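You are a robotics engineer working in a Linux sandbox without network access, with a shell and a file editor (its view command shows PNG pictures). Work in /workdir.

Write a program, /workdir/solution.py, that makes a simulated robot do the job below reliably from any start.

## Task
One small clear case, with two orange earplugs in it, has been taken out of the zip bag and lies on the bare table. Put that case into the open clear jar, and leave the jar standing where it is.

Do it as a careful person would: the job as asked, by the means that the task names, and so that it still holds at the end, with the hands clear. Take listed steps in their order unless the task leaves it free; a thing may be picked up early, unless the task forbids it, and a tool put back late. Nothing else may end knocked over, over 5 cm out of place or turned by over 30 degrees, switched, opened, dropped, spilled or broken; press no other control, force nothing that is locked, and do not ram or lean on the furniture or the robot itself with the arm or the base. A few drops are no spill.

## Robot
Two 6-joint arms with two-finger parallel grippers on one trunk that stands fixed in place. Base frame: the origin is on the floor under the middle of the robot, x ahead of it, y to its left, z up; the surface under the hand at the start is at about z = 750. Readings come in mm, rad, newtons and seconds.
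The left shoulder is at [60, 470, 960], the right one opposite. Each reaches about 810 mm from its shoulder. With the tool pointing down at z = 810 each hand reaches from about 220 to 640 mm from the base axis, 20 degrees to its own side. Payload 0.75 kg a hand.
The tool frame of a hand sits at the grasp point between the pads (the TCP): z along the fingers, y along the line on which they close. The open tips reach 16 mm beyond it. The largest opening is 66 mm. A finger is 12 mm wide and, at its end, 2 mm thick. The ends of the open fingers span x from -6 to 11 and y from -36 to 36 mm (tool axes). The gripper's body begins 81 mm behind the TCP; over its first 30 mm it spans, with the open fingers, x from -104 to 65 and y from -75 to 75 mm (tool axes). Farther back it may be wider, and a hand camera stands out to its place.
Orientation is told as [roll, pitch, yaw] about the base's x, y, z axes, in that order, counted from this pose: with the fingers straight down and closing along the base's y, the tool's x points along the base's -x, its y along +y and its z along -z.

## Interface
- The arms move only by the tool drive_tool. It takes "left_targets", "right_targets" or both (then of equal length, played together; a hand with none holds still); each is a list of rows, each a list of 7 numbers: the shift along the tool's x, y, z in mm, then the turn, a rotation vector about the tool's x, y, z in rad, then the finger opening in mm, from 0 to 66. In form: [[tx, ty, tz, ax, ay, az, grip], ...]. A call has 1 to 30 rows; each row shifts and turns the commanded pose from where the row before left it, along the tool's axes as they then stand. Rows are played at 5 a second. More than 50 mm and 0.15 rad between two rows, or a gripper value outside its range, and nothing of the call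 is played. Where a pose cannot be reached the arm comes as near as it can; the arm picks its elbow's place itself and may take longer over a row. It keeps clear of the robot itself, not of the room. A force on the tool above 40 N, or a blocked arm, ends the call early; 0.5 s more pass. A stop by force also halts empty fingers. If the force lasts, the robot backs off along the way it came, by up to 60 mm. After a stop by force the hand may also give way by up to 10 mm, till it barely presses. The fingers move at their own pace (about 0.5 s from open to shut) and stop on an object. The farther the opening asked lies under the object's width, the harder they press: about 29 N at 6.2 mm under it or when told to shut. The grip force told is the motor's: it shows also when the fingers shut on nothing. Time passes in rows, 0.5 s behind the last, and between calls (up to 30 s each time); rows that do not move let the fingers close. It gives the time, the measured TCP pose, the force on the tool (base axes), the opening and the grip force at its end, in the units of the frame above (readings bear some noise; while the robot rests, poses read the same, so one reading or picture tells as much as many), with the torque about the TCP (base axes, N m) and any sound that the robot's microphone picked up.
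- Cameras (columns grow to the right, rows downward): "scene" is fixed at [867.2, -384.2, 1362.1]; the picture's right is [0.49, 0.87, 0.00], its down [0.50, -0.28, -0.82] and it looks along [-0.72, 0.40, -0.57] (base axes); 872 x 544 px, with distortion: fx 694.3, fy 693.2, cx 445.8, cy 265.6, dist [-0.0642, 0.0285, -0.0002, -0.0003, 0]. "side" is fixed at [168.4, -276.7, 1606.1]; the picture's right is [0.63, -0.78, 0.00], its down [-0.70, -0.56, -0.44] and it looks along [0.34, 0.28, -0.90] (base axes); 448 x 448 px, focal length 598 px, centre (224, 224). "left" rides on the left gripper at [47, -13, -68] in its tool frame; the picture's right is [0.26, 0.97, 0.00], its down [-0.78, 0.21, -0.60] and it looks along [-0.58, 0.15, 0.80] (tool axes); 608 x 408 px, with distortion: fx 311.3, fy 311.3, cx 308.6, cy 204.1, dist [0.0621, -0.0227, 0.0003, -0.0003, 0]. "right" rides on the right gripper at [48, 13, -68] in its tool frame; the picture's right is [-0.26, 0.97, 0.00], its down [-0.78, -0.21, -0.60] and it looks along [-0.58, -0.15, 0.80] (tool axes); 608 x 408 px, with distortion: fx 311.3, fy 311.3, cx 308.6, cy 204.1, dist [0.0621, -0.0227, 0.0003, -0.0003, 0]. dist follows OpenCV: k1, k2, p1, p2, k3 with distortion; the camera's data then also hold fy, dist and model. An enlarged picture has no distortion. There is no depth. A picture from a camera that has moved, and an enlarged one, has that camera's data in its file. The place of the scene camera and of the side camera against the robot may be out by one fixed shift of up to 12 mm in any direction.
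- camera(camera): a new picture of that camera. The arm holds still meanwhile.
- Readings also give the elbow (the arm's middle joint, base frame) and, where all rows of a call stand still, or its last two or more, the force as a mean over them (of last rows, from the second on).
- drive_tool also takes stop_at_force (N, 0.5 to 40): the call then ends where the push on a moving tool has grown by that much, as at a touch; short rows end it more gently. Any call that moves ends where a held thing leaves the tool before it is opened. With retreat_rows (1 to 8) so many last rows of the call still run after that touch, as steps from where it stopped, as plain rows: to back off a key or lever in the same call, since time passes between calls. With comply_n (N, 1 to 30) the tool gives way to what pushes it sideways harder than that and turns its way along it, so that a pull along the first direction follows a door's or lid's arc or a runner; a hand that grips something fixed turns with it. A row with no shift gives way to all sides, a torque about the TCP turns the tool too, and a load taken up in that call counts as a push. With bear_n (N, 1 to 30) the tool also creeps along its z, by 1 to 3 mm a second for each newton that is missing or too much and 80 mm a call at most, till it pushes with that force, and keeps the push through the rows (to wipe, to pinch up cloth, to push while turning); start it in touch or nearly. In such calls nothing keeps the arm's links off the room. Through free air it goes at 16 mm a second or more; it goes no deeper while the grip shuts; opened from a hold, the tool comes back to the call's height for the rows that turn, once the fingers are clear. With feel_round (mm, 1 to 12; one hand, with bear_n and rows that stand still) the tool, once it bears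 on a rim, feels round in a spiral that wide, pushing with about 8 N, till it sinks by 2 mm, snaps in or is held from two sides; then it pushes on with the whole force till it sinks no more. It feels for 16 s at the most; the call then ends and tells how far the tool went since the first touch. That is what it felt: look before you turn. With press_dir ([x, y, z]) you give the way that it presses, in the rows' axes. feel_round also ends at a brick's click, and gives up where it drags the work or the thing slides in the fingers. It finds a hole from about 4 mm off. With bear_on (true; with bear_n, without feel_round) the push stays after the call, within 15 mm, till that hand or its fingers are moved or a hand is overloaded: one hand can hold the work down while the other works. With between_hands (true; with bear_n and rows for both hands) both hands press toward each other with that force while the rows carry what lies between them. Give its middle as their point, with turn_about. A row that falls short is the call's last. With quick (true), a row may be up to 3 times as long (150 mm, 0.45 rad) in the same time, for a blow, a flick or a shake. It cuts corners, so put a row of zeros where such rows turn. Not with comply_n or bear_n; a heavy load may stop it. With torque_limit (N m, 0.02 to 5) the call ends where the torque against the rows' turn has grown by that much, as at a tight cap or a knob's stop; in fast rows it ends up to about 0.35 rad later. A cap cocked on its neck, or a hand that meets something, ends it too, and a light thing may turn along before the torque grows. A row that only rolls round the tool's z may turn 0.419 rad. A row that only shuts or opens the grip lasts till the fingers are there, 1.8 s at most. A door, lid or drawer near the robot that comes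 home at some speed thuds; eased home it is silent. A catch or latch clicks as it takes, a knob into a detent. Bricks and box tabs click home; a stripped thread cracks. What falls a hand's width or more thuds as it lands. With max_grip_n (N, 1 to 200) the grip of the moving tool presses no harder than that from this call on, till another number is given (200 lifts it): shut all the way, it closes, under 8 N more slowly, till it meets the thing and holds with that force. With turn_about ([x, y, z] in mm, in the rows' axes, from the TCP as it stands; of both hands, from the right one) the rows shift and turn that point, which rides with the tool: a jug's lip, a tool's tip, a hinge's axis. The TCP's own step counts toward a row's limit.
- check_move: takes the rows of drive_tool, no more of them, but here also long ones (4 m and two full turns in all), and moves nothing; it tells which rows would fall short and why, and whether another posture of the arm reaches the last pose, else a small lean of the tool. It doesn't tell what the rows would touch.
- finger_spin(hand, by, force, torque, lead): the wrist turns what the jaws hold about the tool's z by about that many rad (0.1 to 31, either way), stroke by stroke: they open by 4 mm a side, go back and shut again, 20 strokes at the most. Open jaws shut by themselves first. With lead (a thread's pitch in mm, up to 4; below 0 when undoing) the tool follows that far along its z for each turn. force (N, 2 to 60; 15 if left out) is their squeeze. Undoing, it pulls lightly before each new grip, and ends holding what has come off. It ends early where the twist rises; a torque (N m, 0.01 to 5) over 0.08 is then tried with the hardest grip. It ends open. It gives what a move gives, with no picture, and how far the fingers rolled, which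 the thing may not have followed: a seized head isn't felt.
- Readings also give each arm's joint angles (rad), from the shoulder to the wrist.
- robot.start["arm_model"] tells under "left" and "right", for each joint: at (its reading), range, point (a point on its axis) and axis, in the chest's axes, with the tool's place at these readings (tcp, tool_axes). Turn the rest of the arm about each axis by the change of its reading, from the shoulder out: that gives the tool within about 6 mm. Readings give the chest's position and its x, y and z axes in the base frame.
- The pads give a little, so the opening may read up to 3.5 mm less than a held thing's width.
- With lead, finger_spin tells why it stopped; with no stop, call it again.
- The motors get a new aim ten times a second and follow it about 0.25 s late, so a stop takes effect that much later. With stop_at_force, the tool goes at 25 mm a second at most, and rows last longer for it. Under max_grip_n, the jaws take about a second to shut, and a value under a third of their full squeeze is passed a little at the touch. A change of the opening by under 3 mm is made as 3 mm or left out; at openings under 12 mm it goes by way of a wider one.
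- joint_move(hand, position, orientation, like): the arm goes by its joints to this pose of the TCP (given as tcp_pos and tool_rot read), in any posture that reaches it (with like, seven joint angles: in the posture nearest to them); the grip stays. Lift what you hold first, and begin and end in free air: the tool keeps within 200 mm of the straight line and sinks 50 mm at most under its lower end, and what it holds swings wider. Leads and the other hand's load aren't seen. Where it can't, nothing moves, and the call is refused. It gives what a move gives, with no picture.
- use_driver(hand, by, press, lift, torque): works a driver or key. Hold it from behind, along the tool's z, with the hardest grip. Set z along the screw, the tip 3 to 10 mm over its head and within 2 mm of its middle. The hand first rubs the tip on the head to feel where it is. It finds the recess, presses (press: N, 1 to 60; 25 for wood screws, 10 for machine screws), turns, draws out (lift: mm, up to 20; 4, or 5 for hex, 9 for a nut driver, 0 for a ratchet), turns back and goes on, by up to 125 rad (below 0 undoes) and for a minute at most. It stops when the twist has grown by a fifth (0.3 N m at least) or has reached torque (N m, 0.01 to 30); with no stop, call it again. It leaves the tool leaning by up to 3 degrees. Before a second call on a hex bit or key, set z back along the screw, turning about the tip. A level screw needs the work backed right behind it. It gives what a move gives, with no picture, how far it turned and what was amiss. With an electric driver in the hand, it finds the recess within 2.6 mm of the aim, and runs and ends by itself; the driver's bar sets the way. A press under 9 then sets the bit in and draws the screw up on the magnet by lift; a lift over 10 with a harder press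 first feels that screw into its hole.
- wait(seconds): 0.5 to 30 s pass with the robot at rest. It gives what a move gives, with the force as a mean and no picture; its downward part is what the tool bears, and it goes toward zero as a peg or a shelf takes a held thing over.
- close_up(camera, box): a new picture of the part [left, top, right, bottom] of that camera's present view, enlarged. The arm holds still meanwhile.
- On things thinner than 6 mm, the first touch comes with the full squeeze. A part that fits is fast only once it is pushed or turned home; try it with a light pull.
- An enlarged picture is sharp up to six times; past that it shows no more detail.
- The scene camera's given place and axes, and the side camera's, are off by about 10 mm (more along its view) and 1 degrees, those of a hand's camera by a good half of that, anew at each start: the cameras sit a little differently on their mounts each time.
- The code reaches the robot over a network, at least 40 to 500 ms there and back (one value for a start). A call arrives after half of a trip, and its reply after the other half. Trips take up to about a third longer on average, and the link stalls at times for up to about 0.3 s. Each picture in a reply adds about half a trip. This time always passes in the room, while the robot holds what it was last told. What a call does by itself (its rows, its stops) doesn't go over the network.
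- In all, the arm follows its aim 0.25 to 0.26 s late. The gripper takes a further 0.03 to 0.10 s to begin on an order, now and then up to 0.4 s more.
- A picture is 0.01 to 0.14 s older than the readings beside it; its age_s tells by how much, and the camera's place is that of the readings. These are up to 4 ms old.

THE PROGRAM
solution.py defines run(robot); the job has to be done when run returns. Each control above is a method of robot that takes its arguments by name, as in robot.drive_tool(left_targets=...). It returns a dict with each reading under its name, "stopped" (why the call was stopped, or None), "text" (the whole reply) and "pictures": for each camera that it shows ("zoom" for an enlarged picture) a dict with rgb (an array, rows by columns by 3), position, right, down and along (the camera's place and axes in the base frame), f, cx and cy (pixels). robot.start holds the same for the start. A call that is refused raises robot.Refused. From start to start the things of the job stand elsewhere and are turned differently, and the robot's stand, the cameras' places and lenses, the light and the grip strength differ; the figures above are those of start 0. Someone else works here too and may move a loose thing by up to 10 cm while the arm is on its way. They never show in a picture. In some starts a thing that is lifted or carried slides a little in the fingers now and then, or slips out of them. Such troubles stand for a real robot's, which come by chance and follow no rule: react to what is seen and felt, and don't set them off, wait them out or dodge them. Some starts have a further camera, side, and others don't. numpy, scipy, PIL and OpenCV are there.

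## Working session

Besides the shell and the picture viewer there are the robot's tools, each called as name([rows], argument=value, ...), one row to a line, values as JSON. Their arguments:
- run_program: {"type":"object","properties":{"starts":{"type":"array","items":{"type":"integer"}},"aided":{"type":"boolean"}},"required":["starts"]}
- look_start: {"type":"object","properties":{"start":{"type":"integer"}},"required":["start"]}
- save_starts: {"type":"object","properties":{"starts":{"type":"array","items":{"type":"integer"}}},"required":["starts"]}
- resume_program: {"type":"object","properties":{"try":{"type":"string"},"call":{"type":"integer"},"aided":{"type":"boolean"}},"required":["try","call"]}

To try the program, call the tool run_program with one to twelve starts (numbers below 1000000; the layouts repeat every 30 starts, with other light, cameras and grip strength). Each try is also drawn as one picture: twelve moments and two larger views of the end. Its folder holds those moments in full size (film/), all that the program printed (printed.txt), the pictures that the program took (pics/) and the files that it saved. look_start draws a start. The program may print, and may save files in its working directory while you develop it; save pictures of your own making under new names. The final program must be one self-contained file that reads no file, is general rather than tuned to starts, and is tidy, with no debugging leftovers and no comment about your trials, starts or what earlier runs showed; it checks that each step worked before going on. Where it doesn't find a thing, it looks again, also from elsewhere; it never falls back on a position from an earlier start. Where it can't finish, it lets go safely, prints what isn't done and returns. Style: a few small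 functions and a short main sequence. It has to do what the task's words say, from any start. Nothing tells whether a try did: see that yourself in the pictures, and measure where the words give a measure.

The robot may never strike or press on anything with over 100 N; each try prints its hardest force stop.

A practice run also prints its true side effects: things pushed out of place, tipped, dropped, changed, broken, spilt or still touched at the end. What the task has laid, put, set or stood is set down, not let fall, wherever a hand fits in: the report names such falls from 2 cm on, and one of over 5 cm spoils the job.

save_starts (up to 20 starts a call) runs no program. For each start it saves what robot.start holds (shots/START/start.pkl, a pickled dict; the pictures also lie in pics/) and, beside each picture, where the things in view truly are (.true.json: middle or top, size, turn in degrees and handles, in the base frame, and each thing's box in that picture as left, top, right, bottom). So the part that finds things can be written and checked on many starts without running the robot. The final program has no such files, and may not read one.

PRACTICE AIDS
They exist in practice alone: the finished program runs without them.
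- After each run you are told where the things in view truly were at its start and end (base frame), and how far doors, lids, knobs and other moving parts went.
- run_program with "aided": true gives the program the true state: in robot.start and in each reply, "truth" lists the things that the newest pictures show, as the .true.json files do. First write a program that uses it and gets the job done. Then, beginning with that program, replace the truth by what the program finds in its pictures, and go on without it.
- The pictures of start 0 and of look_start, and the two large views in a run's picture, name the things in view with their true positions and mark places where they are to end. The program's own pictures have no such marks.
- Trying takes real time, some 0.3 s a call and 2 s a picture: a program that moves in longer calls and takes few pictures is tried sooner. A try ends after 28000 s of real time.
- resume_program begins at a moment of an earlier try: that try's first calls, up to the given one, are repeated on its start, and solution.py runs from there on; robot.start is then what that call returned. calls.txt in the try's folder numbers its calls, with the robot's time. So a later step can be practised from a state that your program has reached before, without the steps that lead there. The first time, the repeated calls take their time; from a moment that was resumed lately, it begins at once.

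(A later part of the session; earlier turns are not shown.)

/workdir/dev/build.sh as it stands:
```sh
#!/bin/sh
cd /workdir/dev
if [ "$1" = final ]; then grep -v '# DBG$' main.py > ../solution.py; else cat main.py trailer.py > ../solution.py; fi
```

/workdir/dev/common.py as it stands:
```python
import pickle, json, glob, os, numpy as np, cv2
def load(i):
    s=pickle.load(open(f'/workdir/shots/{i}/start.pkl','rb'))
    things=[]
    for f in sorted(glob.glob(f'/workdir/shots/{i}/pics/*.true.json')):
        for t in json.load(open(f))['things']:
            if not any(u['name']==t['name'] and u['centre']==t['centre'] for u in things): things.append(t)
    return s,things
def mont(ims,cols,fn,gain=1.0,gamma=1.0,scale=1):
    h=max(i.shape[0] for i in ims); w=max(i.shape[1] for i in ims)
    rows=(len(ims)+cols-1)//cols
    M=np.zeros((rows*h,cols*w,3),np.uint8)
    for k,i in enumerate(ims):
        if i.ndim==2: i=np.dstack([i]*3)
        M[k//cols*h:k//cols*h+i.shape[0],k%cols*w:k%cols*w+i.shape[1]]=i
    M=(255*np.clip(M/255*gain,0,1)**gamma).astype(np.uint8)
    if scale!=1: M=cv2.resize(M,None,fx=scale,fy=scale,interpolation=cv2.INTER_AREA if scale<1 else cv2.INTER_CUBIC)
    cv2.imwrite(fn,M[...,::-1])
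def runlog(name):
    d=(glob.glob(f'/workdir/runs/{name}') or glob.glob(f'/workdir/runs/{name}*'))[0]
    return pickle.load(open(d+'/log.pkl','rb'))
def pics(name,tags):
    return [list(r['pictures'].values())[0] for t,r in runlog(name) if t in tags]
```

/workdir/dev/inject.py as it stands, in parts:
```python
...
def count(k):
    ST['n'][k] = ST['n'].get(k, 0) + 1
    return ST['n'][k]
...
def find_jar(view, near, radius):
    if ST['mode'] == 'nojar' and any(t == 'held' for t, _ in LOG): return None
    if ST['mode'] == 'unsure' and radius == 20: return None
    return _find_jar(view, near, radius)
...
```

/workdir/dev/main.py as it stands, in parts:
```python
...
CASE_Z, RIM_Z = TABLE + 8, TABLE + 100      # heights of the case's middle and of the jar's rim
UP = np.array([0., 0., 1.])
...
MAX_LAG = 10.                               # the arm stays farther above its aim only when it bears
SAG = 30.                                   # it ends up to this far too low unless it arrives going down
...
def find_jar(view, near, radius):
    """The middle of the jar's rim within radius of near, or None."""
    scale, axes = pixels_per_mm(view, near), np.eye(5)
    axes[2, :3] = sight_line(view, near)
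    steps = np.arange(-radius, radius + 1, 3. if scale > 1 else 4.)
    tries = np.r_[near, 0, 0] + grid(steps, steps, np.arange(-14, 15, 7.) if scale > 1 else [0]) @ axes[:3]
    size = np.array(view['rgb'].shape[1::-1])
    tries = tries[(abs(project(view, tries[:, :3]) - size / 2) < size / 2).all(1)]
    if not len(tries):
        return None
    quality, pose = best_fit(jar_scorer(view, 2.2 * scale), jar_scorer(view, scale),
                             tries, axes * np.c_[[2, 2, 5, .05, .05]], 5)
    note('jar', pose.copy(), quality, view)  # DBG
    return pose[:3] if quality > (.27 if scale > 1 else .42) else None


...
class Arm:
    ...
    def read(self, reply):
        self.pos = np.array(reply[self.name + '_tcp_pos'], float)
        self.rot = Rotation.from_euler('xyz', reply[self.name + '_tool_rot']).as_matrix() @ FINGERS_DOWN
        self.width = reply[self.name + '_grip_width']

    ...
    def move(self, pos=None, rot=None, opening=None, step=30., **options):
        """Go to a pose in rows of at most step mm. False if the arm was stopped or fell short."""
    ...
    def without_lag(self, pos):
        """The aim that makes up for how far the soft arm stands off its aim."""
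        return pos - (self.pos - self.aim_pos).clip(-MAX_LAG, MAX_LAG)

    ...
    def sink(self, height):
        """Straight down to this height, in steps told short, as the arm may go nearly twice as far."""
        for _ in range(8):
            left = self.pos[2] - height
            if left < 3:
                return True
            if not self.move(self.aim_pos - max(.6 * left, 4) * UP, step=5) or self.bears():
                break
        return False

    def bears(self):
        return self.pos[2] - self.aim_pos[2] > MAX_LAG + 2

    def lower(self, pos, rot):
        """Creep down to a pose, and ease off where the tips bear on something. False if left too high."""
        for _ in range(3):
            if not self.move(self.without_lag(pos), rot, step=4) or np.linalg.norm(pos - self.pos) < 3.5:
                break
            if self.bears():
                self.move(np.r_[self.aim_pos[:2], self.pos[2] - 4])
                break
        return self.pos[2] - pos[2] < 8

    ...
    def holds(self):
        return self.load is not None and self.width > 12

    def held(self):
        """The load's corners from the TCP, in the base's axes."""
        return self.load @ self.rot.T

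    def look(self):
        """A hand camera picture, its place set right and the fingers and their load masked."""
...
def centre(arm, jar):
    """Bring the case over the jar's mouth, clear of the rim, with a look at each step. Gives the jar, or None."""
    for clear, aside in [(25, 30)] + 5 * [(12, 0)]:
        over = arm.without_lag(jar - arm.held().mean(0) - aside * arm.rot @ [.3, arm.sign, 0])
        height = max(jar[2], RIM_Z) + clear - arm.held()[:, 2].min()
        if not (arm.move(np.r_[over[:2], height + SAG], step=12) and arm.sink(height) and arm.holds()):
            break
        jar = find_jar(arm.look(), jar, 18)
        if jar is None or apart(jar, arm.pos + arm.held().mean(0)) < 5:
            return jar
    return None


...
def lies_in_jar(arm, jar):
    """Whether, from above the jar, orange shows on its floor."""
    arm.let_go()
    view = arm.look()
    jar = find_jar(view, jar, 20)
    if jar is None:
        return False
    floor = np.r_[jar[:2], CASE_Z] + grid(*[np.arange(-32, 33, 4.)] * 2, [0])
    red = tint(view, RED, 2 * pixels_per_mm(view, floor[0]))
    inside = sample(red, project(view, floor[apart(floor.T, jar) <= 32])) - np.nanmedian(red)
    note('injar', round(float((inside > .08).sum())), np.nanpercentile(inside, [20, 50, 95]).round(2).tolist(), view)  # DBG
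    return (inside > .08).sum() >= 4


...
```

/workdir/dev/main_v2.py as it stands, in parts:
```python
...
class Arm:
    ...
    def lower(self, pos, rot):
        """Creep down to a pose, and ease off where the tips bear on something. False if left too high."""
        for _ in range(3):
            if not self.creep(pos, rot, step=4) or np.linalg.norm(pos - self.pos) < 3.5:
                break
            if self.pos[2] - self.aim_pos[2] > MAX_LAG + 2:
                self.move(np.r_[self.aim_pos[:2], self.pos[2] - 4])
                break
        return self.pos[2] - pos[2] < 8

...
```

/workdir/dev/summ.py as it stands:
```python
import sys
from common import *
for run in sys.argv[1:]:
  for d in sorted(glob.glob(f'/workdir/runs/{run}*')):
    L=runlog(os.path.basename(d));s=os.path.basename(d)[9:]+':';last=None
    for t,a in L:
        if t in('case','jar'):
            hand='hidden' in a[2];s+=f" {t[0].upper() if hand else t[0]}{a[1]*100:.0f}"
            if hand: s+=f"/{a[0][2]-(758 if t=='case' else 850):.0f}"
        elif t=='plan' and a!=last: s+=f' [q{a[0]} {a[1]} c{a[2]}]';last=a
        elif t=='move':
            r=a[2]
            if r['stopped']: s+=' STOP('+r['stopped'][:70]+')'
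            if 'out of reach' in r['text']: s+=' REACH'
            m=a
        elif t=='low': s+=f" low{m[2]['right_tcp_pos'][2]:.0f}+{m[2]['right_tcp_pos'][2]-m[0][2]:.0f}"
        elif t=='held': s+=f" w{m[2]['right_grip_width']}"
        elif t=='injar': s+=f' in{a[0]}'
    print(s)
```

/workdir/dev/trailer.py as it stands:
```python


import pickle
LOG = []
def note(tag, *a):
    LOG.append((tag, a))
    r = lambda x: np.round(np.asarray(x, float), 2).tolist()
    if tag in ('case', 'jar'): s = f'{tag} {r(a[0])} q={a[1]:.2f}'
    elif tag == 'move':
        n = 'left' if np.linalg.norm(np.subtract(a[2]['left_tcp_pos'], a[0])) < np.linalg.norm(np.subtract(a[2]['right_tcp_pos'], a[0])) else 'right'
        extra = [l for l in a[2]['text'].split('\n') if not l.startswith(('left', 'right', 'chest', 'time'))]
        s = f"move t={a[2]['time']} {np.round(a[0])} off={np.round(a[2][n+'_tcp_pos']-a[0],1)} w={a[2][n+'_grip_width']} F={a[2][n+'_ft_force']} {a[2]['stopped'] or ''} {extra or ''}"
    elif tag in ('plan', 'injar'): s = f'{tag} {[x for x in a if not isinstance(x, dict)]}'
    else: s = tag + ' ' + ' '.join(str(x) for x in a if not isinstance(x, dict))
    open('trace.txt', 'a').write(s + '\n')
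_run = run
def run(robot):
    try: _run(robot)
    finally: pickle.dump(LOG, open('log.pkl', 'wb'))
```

```bash
cd /workdir/dev && python - <<'E'
s=open('main.py').read()
def rep(a,b):
    global s
    assert s.count(a)==1,a
    s=s.replace(a,b)
rep('''    for clear, aside in [(25, 30)] + 5 * [(12, 0)]:
        over = arm.without_lag(jar - arm.held().mean(0) - aside * arm.rot @ [.3, arm.sign, 0])
        height = max(jar[2], RIM_Z) + clear - arm.held()[:, 2].min()
        if not (arm.move(np.r_[over[:2], height + SAG], step=12) and arm.sink(height) and arm.holds()):
            break
        jar = find_jar(arm.look(), jar, 18)
''','''    for aside in [(20, 45 * arm.sign, 25)] + 5 * [(0, 0, 0)]:
        height = max(jar[2], RIM_Z) + 12 - arm.held()[:, 2].min()
        goal = np.r_[(jar - arm.held().mean(0))[:2], height] - arm.rot @ aside
        above = np.r_[arm.without_lag(goal)[:2], goal[2] + SAG]
        if not (arm.move(above, step=12) and arm.sink(goal[2]) and arm.holds()):
            break
        jar = find_jar(arm.look(), jar, 24)
''')
rep("    jar = find_jar(arm.look(), jar, 18)\n","    jar = find_jar(arm.look(), jar, 24)\n")
rep("    jar = find_jar(view, jar, 20)\n","    jar = find_jar(view, jar, 24)\n")
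rep('''    return pose[:3] if quality > (.27 if scale > 1 else .42) else None''','''    least = .2 + radius / 2000 if scale > 1 else .42      # a wide search turns up better false fits
    return pose[:3] if quality > least else None''')
rep('''        for _ in range(8):
            left = self.pos[2] - height
            if left < 3:
                return True
            if not self.move(self.aim_pos - max(.6 * left, 4) * UP, step=5) or self.bears():
                break
        return False

    def bears(self):
        return self.pos[2] - self.aim_pos[2] > MAX_LAG + 2
''','''        while self.pos[2] > height + 3:
            step = max(.6 * (self.pos[2] - height), 5)
            if self.pos[2] - self.aim_pos[2] > MAX_LAG + 6 or not self.move(self.aim_pos - step * UP, step=5):
                return False
        return True
''')
rep("            if self.bears():\n","            if self.pos[2] - self.aim_pos[2] > MAX_LAG + 2:\n")
open('main.py','w').write(s)
E
sed -i 's/radius == 20/radius == 24 and any(t == "move" and a[2]["right_grip_width"] < 27 for t, a in LOG)/' inject.py; ./build.sh
```

```text
(no output)
```

run_program(starts=[5029,5084,5115,5158,5189,500201,700222,900243])

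```text
start 5029: the program ran to its end; ended at 76 s after 41 calls; force stops 0; side effects: none; picture: runs/014_start5029/film.png
truly, at the start (base frame, mm): earplug case middle [530.0, -188.0, 755.0], turned -14.0 degrees; knobbed jar middle [605.0, -48.0, 800.0], turned -160.0 degrees; jar lid middle [450.0, 110.0, 772.0], turned 180.0 degrees; case lid middle [530.0, -188.0, 765.0], turned to -0.0 degrees (shut 0.0, open 170.0); earplug middle [523.0, -187.0, 757.0], turned -101.0 degrees; case lid middle [553.0, 342.0, 769.0], turned to -0.0 degrees (shut 0.0, open 170.0); earplug middle [537.0, -189.0, 757.0], turned 79.0 degrees; spare case middle [553.0, 342.0, 759.0], turned -96.0 degrees; case lid middle [694.0, -13.0, 784.0], turned to -0.0 degrees (shut 0.0, open 170.0); earplug middle [693.0, -6.0, 775.0], turned -177.0 degrees; earplug middle [695.0, -19.0, 775.0], turned 3.0 degrees; earplug case middle [694.0, -13.0, 773.0], turned -90.0 degrees; earplug middle [686.0, -11.0, 758.0], turned -81.0 degrees; case lid middle [694.0, -9.0, 766.0], turned to -0.0 degrees (shut 0.0, open 170.0); earplug middle [689.0, -52.0, 775.0], turned -79.0 degrees
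truly, at the end (base frame, mm): earplug case middle [603.0, -39.0, 757.0], turned 13.0 degrees; knobbed jar middle [605.0, -48.0, 800.0], turned -160.0 degrees; case lid middle [553.0, 342.0, 769.0], turned to -0.0 degrees (shut 0.0, open 170.0); case lid middle [554.0, 422.0, 769.0], turned to -0.0 degrees (shut 0.0, open 170.0); spare case middle [553.0, 342.0, 759.0], turned -96.0 degrees; sorting tray middle [580.0, 380.0, 761.0], turned -88.0 degrees; case lid middle [605.0, 335.0, 769.0], turned to -0.0 degrees (shut 0.0, open 170.0); case lid middle [607.0, 418.0, 769.0], turned to -0.0 degrees (shut 0.0, open 170.0); jar lid middle [450.0, 110.0, 772.0], turned 180.0 degrees; spare case middle [605.0, 335.0, 759.0], turned -87.0 degrees; spare case middle [607.0, 418.0, 759.0], turned -92.0 degrees
truly, parts that move: case lid turns from 0 (shut) to 170 (open) degrees: -0 at the start, -0 to -0 on the way, -0 at the end; case lid turns from 0 (shut) to 170 (open) degrees: -0 at the start, -0 to -0 on the way, -0 at the end; case lid turns from 0 (shut) to 170 (open) degrees: -0 at the start, -0 to -0 on the way, -0 at the end; case lid turns from 0 (shut) to 170 (open) degrees: -0 at the start, -0 to -0 on the way, -0 at the end; case lid turns from 0 (shut) to 170 (open) degrees: -0 at the start, -0 to -0 on the way, -0 at the end; case lid turns from 0 (shut) to 170 (open) degrees: -0 at the start, -0 to -0 on the way, -0 at the end; case lid turns from 0 (shut) to 170 (open) degrees: -0 at the start, -0 to -0 on the way, -0 at the end; case lid turns from 0 (shut) to 170 (open) degrees: -0 at the start, -0 to -0 on the way, -0 at the end
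The case is in the jar.

start 5084: the program ran to its end; ended at 89 s after 43 calls; force stops 0; side effects: none; picture: runs/014_start5084/film.png
truly, at the start (base frame, mm): earplug case middle [379.0, -105.0, 755.0], turned -12.0 degrees; knobbed jar middle [505.0, -48.0, 800.0], turned -160.0 degrees; jar lid middle [350.0, 110.0, 772.0], turned 180.0 degrees; case lid middle [379.0, -105.0, 765.0], turned to -0.0 degrees (shut 0.0, open 170.0); earplug middle [372.0, -105.0, 757.0], turned -99.0 degrees; earplug middle [386.0, -106.0, 757.0], turned 81.0 degrees; case lid middle [594.0, -13.0, 784.0], turned to -0.0 degrees (shut 0.0, open 170.0); earplug middle [593.0, -6.0, 775.0], turned -177.0 degrees; earplug middle [595.0, -20.0, 775.0], turned 3.0 degrees; earplug case middle [594.0, -13.0, 773.0], turned -90.0 degrees; case lid middle [453.0, 342.0, 769.0], turned to -0.0 degrees (shut 0.0, open 170.0); case lid middle [594.0, -9.0, 766.0], turned to -0.0 degrees (shut 0.0, open 170.0); earplug middle [586.0, -11.0, 758.0], turned -81.0 degrees; case lid middle [596.0, -50.0, 784.0], turned to -0.0 degrees (shut 0.0, open 170.0); earplug middle [589.0, -52.0, 775.0], turned -80.0 degrees; spare case middle [453.0, 342.0, 759.0], turned -96.0 degrees
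truly, at the end (base frame, mm): earplug case middle [506.0, -46.0, 757.0], turned -25.0 degrees; knobbed jar middle [505.0, -48.0, 800.0], turned -160.0 degrees; case lid middle [453.0, 342.0, 769.0], turned to -0.0 degrees (shut 0.0, open 170.0); case lid middle [454.0, 422.0, 769.0], turned to -0.0 degrees (shut 0.0, open 170.0); spare case middle [453.0, 342.0, 759.0], turned -96.0 degrees; spare case middle [454.0, 422.0, 759.0], turned -83.0 degrees; sorting tray middle [480.0, 380.0, 761.0], turned -88.0 degrees; case lid middle [505.0, 335.0, 769.0], turned to -0.0 degrees (shut 0.0, open 170.0); case lid middle [507.0, 418.0, 769.0], turned to -0.0 degrees (shut 0.0, open 170.0); spare case middle [505.0, 335.0, 759.0], turned -87.0 degrees; spare case middle [507.0, 418.0, 759.0], turned -92.0 degrees; jar lid middle [350.0, 110.0, 772.0], turned 180.0 degrees
truly, parts that move: case lid turns from 0 (shut) to 170 (open) degrees: -0 at the start, -0 to -0 on the way, -0 at the end; case lid turns from 0 (shut) to 170 (open) degrees: -0 at the start, -0 to -0 on the way, -0 at the end; case lid turns from 0 (shut) to 170 (open) degrees: -0 at the start, -0 to -0 on the way, -0 at the end; case lid turns from 0 (shut) to 170 (open) degrees: -0 at the start, -0 to -0 on the way, -0 at the end; case lid turns from 0 (shut) to 170 (open) degrees: -0 at the start, -0 to -0 on the way, -0 at the end; case lid turns from 0 (shut) to 170 (open) degrees: -0 at the start, -0 to -0 on the way, -0 at the end; case lid turns from 0 (shut) to 170 (open) degrees: -0 at the start, -0 to -0 on the way, -0 at the end; case lid turns from 0 (shut) to 170 (open) degrees: -0 at the start, -0 to -0 on the way, -0 at the end
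The case is in the jar.

start 5115: the program ran to its end; ended at 83 s after 44 calls; force stops 0; side effects: none; picture: runs/014_start5115/film.png
truly, at the start (base frame, mm): earplug case middle [428.0, -104.0, 755.0], turned 17.0 degrees; knobbed jar middle [555.0, -48.0, 800.0], turned -160.0 degrees; jar lid middle [400.0, 110.0, 772.0], turned 180.0 degrees; case lid middle [428.0, -104.0, 765.0], turned to -0.0 degrees (shut 0.0, open 170.0); earplug middle [422.0, -107.0, 757.0], turned -69.0 degrees; earplug middle [434.0, -101.0, 757.0], turned 110.0 degrees; case lid middle [503.0, 342.0, 769.0], turned to -0.0 degrees (shut 0.0, open 170.0); spare case middle [503.0, 342.0, 759.0], turned -96.0 degrees; case lid middle [555.0, 335.0, 769.0], turned to -0.0 degrees (shut 0.0, open 170.0); case lid middle [644.0, -13.0, 784.0], turned to -0.0 degrees (shut 0.0, open 170.0); earplug middle [643.0, -6.0, 775.0], turned -177.0 degrees; spare case middle [555.0, 335.0, 759.0], turned -87.0 degrees; earplug middle [645.0, -20.0, 775.0], turned 3.0 degrees; earplug case middle [644.0, -13.0, 773.0], turned -90.0 degrees; earplug middle [636.0, -11.0, 758.0], turned -81.0 degrees; case lid middle [644.0, -9.0, 766.0], turned to -0.0 degrees (shut 0.0, open 170.0)
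truly, at the end (base frame, mm): earplug case middle [567.0, -43.0, 757.0], turned 19.0 degrees; knobbed jar middle [555.0, -48.0, 800.0], turned -160.0 degrees; case lid middle [503.0, 342.0, 769.0], turned to -0.0 degrees (shut 0.0, open 170.0); spare case middle [503.0, 342.0, 759.0], turned -96.0 degrees; sorting tray middle [530.0, 380.0, 761.0], turned -88.0 degrees; case lid middle [555.0, 335.0, 769.0], turned to -0.0 degrees (shut 0.0, open 170.0); spare case middle [555.0, 335.0, 759.0], turned -87.0 degrees; jar lid middle [400.0, 110.0, 772.0], turned 180.0 degrees
truly, parts that move: case lid turns from 0 (shut) to 170 (open) degrees: -0 at the start, -0 to -0 on the way, -0 at the end; case lid turns from 0 (shut) to 170 (open) degrees: -0 at the start, -0 to -0 on the way, -0 at the end; case lid turns from 0 (shut) to 170 (open) degrees: -0 at the start, -0 to -0 on the way, -0 at the end; case lid turns from 0 (shut) to 170 (open) degrees: -0 at the start, -0 to -0 on the way, -0 at the end; case lid turns from 0 (shut) to 170 (open) degrees: -0 at the start, -0 to -0 on the way, -0 at the end; case lid turns from 0 (shut) to 170 (open) degrees: -0 at the start, -0 to -0 on the way, -0 at the end; case lid turns from 0 (shut) to 170 (open) degrees: -0 at the start, -0 to -0 on the way, -0 at the end; case lid turns from 0 (shut) to 170 (open) degrees: -0 at the start, -0 to -0 on the way, -0 at the end
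The case is in the jar.

start 5158: the program ran to its end; ended at 73 s after 41 calls; force stops 0; side effects: none; picture: runs/014_start5158/film.png
truly, at the start (base frame, mm): earplug case middle [426.0, -232.0, 755.0], turned -100.0 degrees; knobbed jar middle [555.0, -98.0, 800.0], turned -160.0 degrees; jar lid middle [400.0, 60.0, 772.0], turned 180.0 degrees; case lid middle [503.0, 292.0, 769.0], turned to -0.0 degrees (shut 0.0, open 170.0); spare case middle [503.0, 292.0, 759.0], turned -96.0 degrees; case lid middle [426.0, -232.0, 765.0], turned to -0.0 degrees (shut 0.0, open 170.0); earplug middle [426.0, -225.0, 757.0], turned 173.0 degrees; earplug middle [426.0, -239.0, 757.0], turned -7.0 degrees; case lid middle [644.0, -63.0, 784.0], turned to -0.0 degrees (shut 0.0, open 170.0); case lid middle [555.0, 285.0, 769.0], turned to -0.0 degrees (shut 0.0, open 170.0); earplug middle [643.0, -56.0, 775.0], turned -177.0 degrees; earplug middle [645.0, -70.0, 775.0], turned 3.0 degrees; earplug case middle [644.0, -63.0, 773.0], turned -90.0 degrees; spare case middle [555.0, 285.0, 759.0], turned -87.0 degrees; case lid middle [644.0, -59.0, 766.0], turned to -0.0 degrees (shut 0.0, open 170.0); earplug middle [636.0, -61.0, 758.0], turned -81.0 degrees
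truly, at the end (base frame, mm): earplug case middle [563.0, -95.0, 757.0], turned -72.0 degrees; knobbed jar middle [555.0, -98.0, 800.0], turned -160.0 degrees; case lid middle [504.0, 372.0, 769.0], turned to -0.0 degrees (shut 0.0, open 170.0); case lid middle [503.0, 292.0, 769.0], turned to -0.0 degrees (shut 0.0, open 170.0); spare case middle [504.0, 372.0, 759.0], turned -83.0 degrees; spare case middle [503.0, 292.0, 759.0], turned -96.0 degrees; sorting tray middle [530.0, 330.0, 761.0], turned -88.0 degrees; case lid middle [555.0, 285.0, 769.0], turned to -0.0 degrees (shut 0.0, open 170.0); spare case middle [555.0, 285.0, 759.0], turned -87.0 degrees
truly, parts that move: case lid turns from 0 (shut) to 170 (open) degrees: -0 at the start, -0 to -0 on the way, -0 at the end; case lid turns from 0 (shut) to 170 (open) degrees: -0 at the start, -0 to -0 on the way, -0 at the end; case lid turns from 0 (shut) to 170 (open) degrees: -0 at the start, -0 to -0 on the way, -0 at the end; case lid turns from 0 (shut) to 170 (open) degrees: -0 at the start, -0 to -0 on the way, -0 at the end; case lid turns from 0 (shut) to 170 (open) degrees: -0 at the start, -0 to -0 on the way, -0 at the end; case lid turns from 0 (shut) to 170 (open) degrees: -0 at the start, -0 to -0 on the way, -0 at the end; case lid turns from 0 (shut) to 170 (open) degrees: -0 at the start, -0 to -0 on the way, -0 at the end; case lid turns from 0 (shut) to 170 (open) degrees: -0 at the start, -0 to -0 on the way, -0 at the end
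The case is in the jar.

start 5189: the program ran to its end; ended at 105 s after 60 calls; force stops 0; side effects: none; picture: runs/014_start5189/film.png
truly, at the start (base frame, mm): earplug case middle [537.0, -151.0, 755.0], turned 124.0 degrees; knobbed jar middle [605.0, -48.0, 800.0], turned -160.0 degrees; jar lid middle [450.0, 110.0, 772.0], turned 180.0 degrees; case lid middle [537.0, -151.0, 765.0], turned to -0.0 degrees (shut 0.0, open 170.0); earplug middle [532.0, -146.0, 757.0], turned -143.0 degrees; earplug middle [541.0, -156.0, 757.0], turned 37.0 degrees; case lid middle [694.0, -13.0, 784.0], turned to -0.0 degrees (shut 0.0, open 170.0); earplug middle [693.0, -6.0, 775.0], turned -177.0 degrees; earplug middle [695.0, -20.0, 775.0], turned 3.0 degrees; earplug case middle [694.0, -13.0, 773.0], turned -90.0 degrees; earplug middle [689.0, -52.0, 775.0], turned -80.0 degrees; case lid middle [696.0, -50.0, 784.0], turned to -0.0 degrees (shut 0.0, open 170.0); earplug middle [686.0, -11.0, 758.0], turned -81.0 degrees; case lid middle [694.0, -9.0, 766.0], turned to -0.0 degrees (shut 0.0, open 170.0); case lid middle [553.0, 342.0, 769.0], turned to -0.0 degrees (shut 0.0, open 170.0); earplug case middle [696.0, -50.0, 773.0], turned -172.0 degrees
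truly, at the end (base frame, mm): earplug case middle [605.0, -30.0, 757.0], turned 166.0 degrees; knobbed jar middle [603.0, -49.0, 800.0], turned -161.0 degrees; case lid middle [553.0, 342.0, 769.0], turned to -0.0 degrees (shut 0.0, open 170.0); spare case middle [553.0, 342.0, 759.0], turned -96.0 degrees; sorting tray middle [580.0, 380.0, 761.0], turned -88.0 degrees; jar lid middle [450.0, 110.0, 772.0], turned 180.0 degrees
truly, parts that move: case lid turns from 0 (shut) to 170 (open) degrees: -0 at the start, -0 to -0 on the way, -0 at the end; case lid turns from 0 (shut) to 170 (open) degrees: -0 at the start, -0 to -0 on the way, -0 at the end; case lid turns from 0 (shut) to 170 (open) degrees: -0 at the start, -0 to -0 on the way, -0 at the end; case lid turns from 0 (shut) to 170 (open) degrees: -0 at the start, -0 to -0 on the way, -0 at the end; case lid turns from 0 (shut) to 170 (open) degrees: -0 at the start, -0 to -0 on the way, -0 at the end; case lid turns from 0 (shut) to 170 (open) degrees: -0 at the start, -0 to -0 on the way, -0 at the end; case lid turns from 0 (shut) to 170 (open) degrees: -0 at the start, -0 to -0 on the way, -0 at the end; case lid turns from 0 (shut) to 170 (open) degrees: -0 at the start, -0 to -0 on the way, -0 at the end
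The case is in the jar.

start 500201: the program ran to its end; ended at 97 s after 43 calls; force stops 0; side effects: none; picture: runs/014_start500201/film.png
truly, at the start (base frame, mm): earplug case middle [374.0, -79.0, 755.0], turned 109.0 degrees; knobbed jar middle [505.0, -48.0, 800.0], turned -160.0 degrees; case lid middle [374.0, -79.0, 765.0], turned to -0.0 degrees (shut 0.0, open 170.0); earplug middle [377.0, -85.0, 757.0], turned 22.0 degrees; earplug middle [371.0, -73.0, 757.0], turned -159.0 degrees; jar lid middle [350.0, 110.0, 772.0], turned 180.0 degrees; case lid middle [596.0, -50.0, 784.0], turned to -0.0 degrees (shut 0.0, open 170.0); earplug middle [589.0, -52.0, 775.0], turned -79.0 degrees; earplug case middle [596.0, -50.0, 773.0], turned -172.0 degrees; earplug middle [602.0, -48.0, 775.0], turned 101.0 degrees; case lid middle [595.0, -46.0, 766.0], turned to -0.0 degrees (shut 0.0, open 170.0); zip bag of cases middle [616.0, -66.0, 765.0]; earplug middle [596.0, -53.0, 758.0], turned 3.0 degrees; case lid middle [633.0, -84.0, 766.0], turned to -0.0 degrees (shut 0.0, open 170.0); earplug middle [627.0, -86.0, 758.0], turned -85.0 degrees; case lid middle [594.0, -13.0, 784.0], turned to -0.0 degrees (shut 0.0, open 170.0)
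truly, at the end (base frame, mm): earplug case middle [506.0, -47.0, 757.0], turned 110.0 degrees; knobbed jar middle [505.0, -48.0, 800.0], turned -160.0 degrees; case lid middle [453.0, 342.0, 769.0], turned to -0.0 degrees (shut 0.0, open 170.0); case lid middle [454.0, 422.0, 769.0], turned to -0.0 degrees (shut 0.0, open 170.0); spare case middle [453.0, 342.0, 759.0], turned -96.0 degrees; spare case middle [454.0, 422.0, 759.0], turned -83.0 degrees; sorting tray middle [480.0, 380.0, 761.0], turned -88.0 degrees; case lid middle [505.0, 335.0, 769.0], turned to -0.0 degrees (shut 0.0, open 170.0); spare case middle [505.0, 335.0, 759.0], turned -87.0 degrees; spare case middle [507.0, 418.0, 759.0], turned -92.0 degrees; jar lid middle [350.0, 110.0, 772.0], turned 180.0 degrees
truly, parts that move: case lid turns from 0 (shut) to 170 (open) degrees: -0 at the start, -0 to -0 on the way, -0 at the end; case lid turns from 0 (shut) to 170 (open) degrees: -0 at the start, -0 to -0 on the way, -0 at the end; case lid turns from 0 (shut) to 170 (open) degrees: -0 at the start, -0 to -0 on the way, -0 at the end; case lid turns from 0 (shut) to 170 (open) degrees: -0 at the start, -0 to -0 on the way, -0 at the end; case lid turns from 0 (shut) to 170 (open) degrees: -0 at the start, -0 to -0 on the way, -0 at the end; case lid turns from 0 (shut) to 170 (open) degrees: -0 at the start, -0 to -0 on the way, -0 at the end; case lid turns from 0 (shut) to 170 (open) degrees: -0 at the start, -0 to -0 on the way, -0 at the end; case lid turns from 0 (shut) to 170 (open) degrees: -0 at the start, -0 to -0 on the way, -0 at the end
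The case is in the jar.

start 700222: the program ran to its end; ended at 124 s after 65 calls; force stops 0; side effects: none; picture: runs/014_start700222/film.png
truly, at the start (base frame, mm): earplug case middle [437.0, -252.0, 755.0], turned -119.0 degrees; knobbed jar middle [505.0, -98.0, 800.0], turned -160.0 degrees; jar lid middle [350.0, 60.0, 772.0], turned 180.0 degrees; case lid middle [594.0, -63.0, 784.0], turned to -0.0 degrees (shut 0.0, open 170.0); earplug middle [593.0, -56.0, 775.0], turned -177.0 degrees; earplug middle [595.0, -70.0, 775.0], turned 3.0 degrees; earplug case middle [594.0, -63.0, 773.0], turned -90.0 degrees; case lid middle [594.0, -59.0, 766.0], turned to -0.0 degrees (shut 0.0, open 170.0); case lid middle [596.0, -100.0, 784.0], turned to -0.0 degrees (shut 0.0, open 170.0); earplug middle [586.0, -61.0, 758.0], turned -81.0 degrees; earplug middle [589.0, -102.0, 775.0], turned -80.0 degrees; earplug case middle [594.0, -60.0, 756.0], turned -174.0 degrees; earplug case middle [596.0, -100.0, 773.0], turned -172.0 degrees; earplug middle [600.0, -58.0, 758.0], turned 99.0 degrees; earplug middle [602.0, -99.0, 775.0], turned 101.0 degrees; case lid middle [595.0, -96.0, 766.0], turned to -0.0 degrees (shut 0.0, open 170.0)
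truly, at the end (base frame, mm): earplug case middle [502.0, -100.0, 764.0], turned 99.0 degrees; knobbed jar middle [505.0, -98.0, 800.0], turned -160.0 degrees; case lid middle [454.0, 372.0, 769.0], turned to -0.0 degrees (shut 0.0, open 170.0); case lid middle [453.0, 292.0, 769.0], turned to -0.0 degrees (shut 0.0, open 170.0); spare case middle [454.0, 372.0, 759.0], turned -83.0 degrees; spare case middle [453.0, 292.0, 759.0], turned -96.0 degrees; case lid middle [507.0, 368.0, 769.0], turned to -0.0 degrees (shut 0.0, open 170.0); sorting tray middle [480.0, 330.0, 761.0], turned -88.0 degrees; spare case middle [507.0, 368.0, 759.0], turned -92.0 degrees; case lid middle [505.0, 285.0, 769.0], turned to -0.0 degrees (shut 0.0, open 170.0); spare case middle [505.0, 285.0, 759.0], turned -87.0 degrees; spare zip bag middle [477.0, 603.0, 751.0]
truly, parts that move: case lid turns from 0 (shut) to 170 (open) degrees: -0 at the start, -0 to -0 on the way, -0 at the end; case lid turns from 0 (shut) to 170 (open) degrees: -0 at the start, -0 to -0 on the way, -0 at the end; case lid turns from 0 (shut) to 170 (open) degrees: -0 at the start, -0 to -0 on the way, -0 at the end; case lid turns from 0 (shut) to 170 (open) degrees: -0 at the start, -0 to -0 on the way, -0 at the end; case lid turns from 0 (shut) to 170 (open) degrees: -0 at the start, -0 to -0 on the way, -0 at the end; case lid turns from 0 (shut) to 170 (open) degrees: -0 at the start, -0 to -0 on the way, -0 at the end; case lid turns from 0 (shut) to 170 (open) degrees: -0 at the start, -0 to -0 on the way, -0 at the end; case lid turns from 0 (shut) to 170 (open) degrees: -0 at the start, -0 to -0 on the way, -0 at the end
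The case is in the jar.

start 900243: the program ran to its end; ended at 69 s after 43 calls; force stops 0; side effects: none; picture: runs/014_start900243/film.png
truly, at the start (base frame, mm): earplug case middle [459.0, -280.0, 755.0], turned -18.0 degrees; knobbed jar middle [505.0, -98.0, 800.0], turned -160.0 degrees; jar lid middle [350.0, 60.0, 772.0], turned 180.0 degrees; case lid middle [459.0, -280.0, 765.0], turned to -0.0 degrees (shut 0.0, open 170.0); earplug middle [452.0, -279.0, 757.0], turned -105.0 degrees; earplug middle [466.0, -282.0, 757.0], turned 75.0 degrees; case lid middle [594.0, -63.0, 784.0], turned to -0.0 degrees (shut 0.0, open 170.0); earplug middle [593.0, -56.0, 775.0], turned -177.0 degrees; case lid middle [453.0, 292.0, 769.0], turned to -0.0 degrees (shut 0.0, open 170.0); earplug middle [595.0, -70.0, 775.0], turned 3.0 degrees; earplug case middle [594.0, -63.0, 773.0], turned -90.0 degrees; case lid middle [594.0, -59.0, 766.0], turned to -0.0 degrees (shut 0.0, open 170.0); earplug middle [586.0, -61.0, 758.0], turned -81.0 degrees; case lid middle [596.0, -100.0, 784.0], turned to -0.0 degrees (shut 0.0, open 170.0); earplug middle [589.0, -102.0, 775.0], turned -80.0 degrees; spare case middle [453.0, 292.0, 759.0], turned -96.0 degrees
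truly, at the end (base frame, mm): earplug case middle [506.0, -93.0, 757.0], turned -30.0 degrees; knobbed jar middle [505.0, -98.0, 800.0], turned -160.0 degrees; case lid middle [454.0, 372.0, 769.0], turned to -0.0 degrees (shut 0.0, open 170.0); case lid middle [453.0, 292.0, 769.0], turned to -0.0 degrees (shut 0.0, open 170.0); spare case middle [454.0, 372.0, 759.0], turned -83.0 degrees; spare case middle [453.0, 292.0, 759.0], turned -96.0 degrees; case lid middle [507.0, 368.0, 769.0], turned to -0.0 degrees (shut 0.0, open 170.0); sorting tray middle [480.0, 330.0, 761.0], turned -88.0 degrees; spare case middle [507.0, 368.0, 759.0], turned -92.0 degrees; case lid middle [505.0, 285.0, 769.0], turned to -0.0 degrees (shut 0.0, open 170.0); spare case middle [505.0, 285.0, 759.0], turned -87.0 degrees; spare zip bag middle [477.0, 603.0, 751.0]
truly, parts that move: case lid turns from 0 (shut) to 170 (open) degrees: -0 at the start, -0 to -0 on the way, -0 at the end; case lid turns from 0 (shut) to 170 (open) degrees: -0 at the start, -0 to -0 on the way, -0 at the end; case lid turns from 0 (shut) to 170 (open) degrees: -0 at the start, -0 to -0 on the way, -0 at the end; case lid turns from 0 (shut) to 170 (open) degrees: -0 at the start, -0 to -0 on the way, -0 at the end; case lid turns from 0 (shut) to 170 (open) degrees: -0 at the start, -0 to -0 on the way, -0 at the end; case lid turns from 0 (shut) to 170 (open) degrees: -0 at the start, -0 to -0 on the way, -0 at the end; case lid turns from 0 (shut) to 170 (open) degrees: -0 at the start, -0 to -0 on the way, -0 at the end; case lid turns from 0 (shut) to 170 (open) degrees: -0 at the start, -0 to -0 on the way, -0 at the end
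The case is in the jar.
```

```bash
cd /workdir/dev && python summ.py 014; sed -n '/held/,/injar/p' ../runs/014_start5189/trace.txt | cut -c1-150; python show.py all 014_start700222
```

```text
500201: j55 c82 [q2s0.0 10 c-2] C81/5 j42 j56 c76 C84/3 C88/1 low771+4 w34.5 J62/-6 J57/-7 J38/-0 J47/-3 J76/-3 in30
5029: j58 c81 [q2s0.0 0 c-5] C80/5 j59 c41 C84/4 C88/3 low772+4 w34.5 J63/-1 J48/-2 J39/-2 J45/-6 J70/-4 in42
5084: j61 c83 [q2s0.0 5 c-3] C79/6 j61 c82 C85/4 C91/1 low770+2 w34.4 J67/-8 J62/-7 J54/-1 J59/-4 J80/-4 in32
5115: j65 c83 [q1s0.0 5 c11] C78/6 j65 c84 C83/4 C88/2 low772+2 w36.1 J66/-10 J54/-10 J35/-1 J50/-5 J69/-6 in29
5158: j51 c82 [q0s0.0 0 c-5] C80/7 j50 c49 [q2s0.0 0 c-5] C86/5 C90/2 low771+4 w34.3 J63/-8 J55/-7 J39/-3 J48/-4 J75/-5 in29
5189: j53 c81 [q2s-0.4 15 c32] C82/5 j54 c69 [q2s0.4 15 c32] C81/4 j54 c81 C81/5 C89/4 low773+1 w40.2 J63/-0 J49/-0 J43/0 J50/-3 J45/-2 J42/-1 J68/-1 in31
700222: j43 c82 [q2s0.0 0 c-5] C83/7 j43 c66 [q0s0.0 0 c-4] C85/4 j43 c58 C86/2 C90/1 low771+4 w34.7 STOP(stopped in row 5 (right hand): the held thing left the tool; the comma) c83 C85/4 j43 c56 [q0s0.0 0 c-5] C85/3 C81/3 low772+4 w34.7 J57/-11 J49/-10 J45/-2 J53/-3 J72/-3 in29
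900243: j58 c81 [q2s0.0 0 c-5] C83/5 j58 c52 C87/4 C91/2 low772+7 w34.3 J62/-5 J62/-6 J57/0 J64/-1 J80/-2 in32
held 
move t=54.1 [ 527. -166.  820.] off=[ -1.9   2.5 -18.9] w=40.2 F=[18.3, 11.4, -7.3]  
move t=56.5 [ 527. -166.  944.] off=[ -2.8   0.8 -24. ] w=40.2 F=[-2.5, -0.9, -9.2]  
move t=59.2 [ 643. -155.  915.] off=[-1.7  1.4 -1.1] w=40.2 F=[-22.2, -8.4, 0.7]  
jar [606.02, -48.55, 849.94, 0.01, -0.01] q=0.63
move t=62.6 [ 628. -106.  921.] off=[-0.9  0.5  0. ] w=40.2 F=[-24.2, -12.6, -0.4]  
move t=64.1 [ 628. -106.  903.] off=[2.  1.8 6.8] w=40.2 F=[7.0, 3.7, 4.8]  
move t=65.3 [ 628. -106.  892.] off=[2.2 1.9 7.1] w=40.2 F=[6.9, 2.1, 5.0]  
move t=66.1 [ 628. -106.  887.] off=[2.3 1.6 7.4] w=40.2 F=[6.1, 1.5, 5.8]  
move t=66.9 [ 628. -106.  882.] off=[1.5 1.4 7.5] w=40.2 F=[6.6, 1.8, 5.8]  
jar [605.61, -50.69, 849.95, -0.02, -0.03] q=0.49
move t=69.6 [601. -58. 918.] off=[ -3.1  -2.6 -31.4] w=40.2 F=[-2.1, -1.1, -7.8]  
jar [604.38, -50.37, 850.19, 0.0, -0.02] q=0.43
move t=71.2 [604. -54. 918.] off=[-0.3 -1.4 -9.9] w=40.2 F=[-19.3, -10.3, -3.4]  
move t=72.5 [604. -54. 906.] off=[1.9 0.5 4.6] w=40.2 F=[-3.3, -2.9, 4.1]  
move t=73.8 [604. -54. 893.] off=[2.  1.3 6.4] w=40.2 F=[1.0, 0.3, 4.8]  
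move t=74.8 [604. -54. 886.] off=[2.  1.8 7.9] w=40.2 F=[5.9, 4.3, 6.5]  
move t=75.6 [604. -54. 881.] off=[2.1 1.7 7.4] w=40.2 F=[6.4, 3.5, 6.3]  
jar [604.19, -50.64, 846.78, 0.01, -0.02] q=0.50
move t=77.8 [599. -59. 918.] off=[ -0.7   1.5 -22.9] w=40.2 F=[25.5, 15.1, -4.7]  
move t=78.7 [599. -59. 913.] off=[ -1.    1.2 -19.6] w=40.2 F=[24.6, 14.3, -2.0]  
move t=79.5 [599. -59. 908.] off=[  0.    1.6 -14.2] w=40.2 F=[21.3, 12.6, -0.4]  
move t=80.3 [599. -59. 903.] off=[ -0.3   1.7 -11. ] w=40.2 F=[17.5, 10.2, 0.7]  
move t=81.2 [599. -59. 898.] off=[ 0.2  2.1 -6.3] w=40.2 F=[15.2, 9.0, 1.7]  
move t=82.0 [599. -59. 893.] off=[ 0.3  2.  -3.6] w=40.2 F=[14.5, 7.9, 2.0]  
jar [605.07, -50.52, 848.34, 0.02, -0.02] q=0.45
move t=84.1 [599. -59. 878.] off=[1.2 2.9 8.3] w=40.2 F=[6.1, 2.5, 5.0]  
move t=85.9 [599. -59. 865.] off=[0.7 3.5 5. ] w=34.8 F=[7.3, 4.2, 4.3]  
move t=86.7 [599. -59. 860.] off=[1.2 3.5 8.2] w=34.8 F=[5.2, 3.6, 5.7]  
move t=87.5 [599. -59. 855.] off=[0.9 3.3 5.4] w=34.8 F=[-1.7, -0.4, 4.2]  
jar [604.97, -50.53, 849.38, 0.0, -0.01] q=0.42
move t=89.8 [599. -59. 855.] off=[0.1 3.8 5.4] w=41.9 F=[-3.2, -1.4, 0.8]  
move t=91.1 [599. -59. 855.] off=[1.3 2.5 4.9] w=24.8 F=[-3.2, -2.6, -0.2]  
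move t=93.3 [592. -71. 929.] off=[ -1.1   3.  -24.9] w=24.8 F=[14.1, 8.5, -6.4]  
move t=94.3 [592. -71. 929.] off=[ -1.7   2.2 -25.1] w=57.9 F=[7.9, 6.1, -6.5]  
jar [603.37, -49.91, 849.27, 0.01, 0.0] q=0.68
injar [31, [-0.01, 0.01, 0.23]]
```

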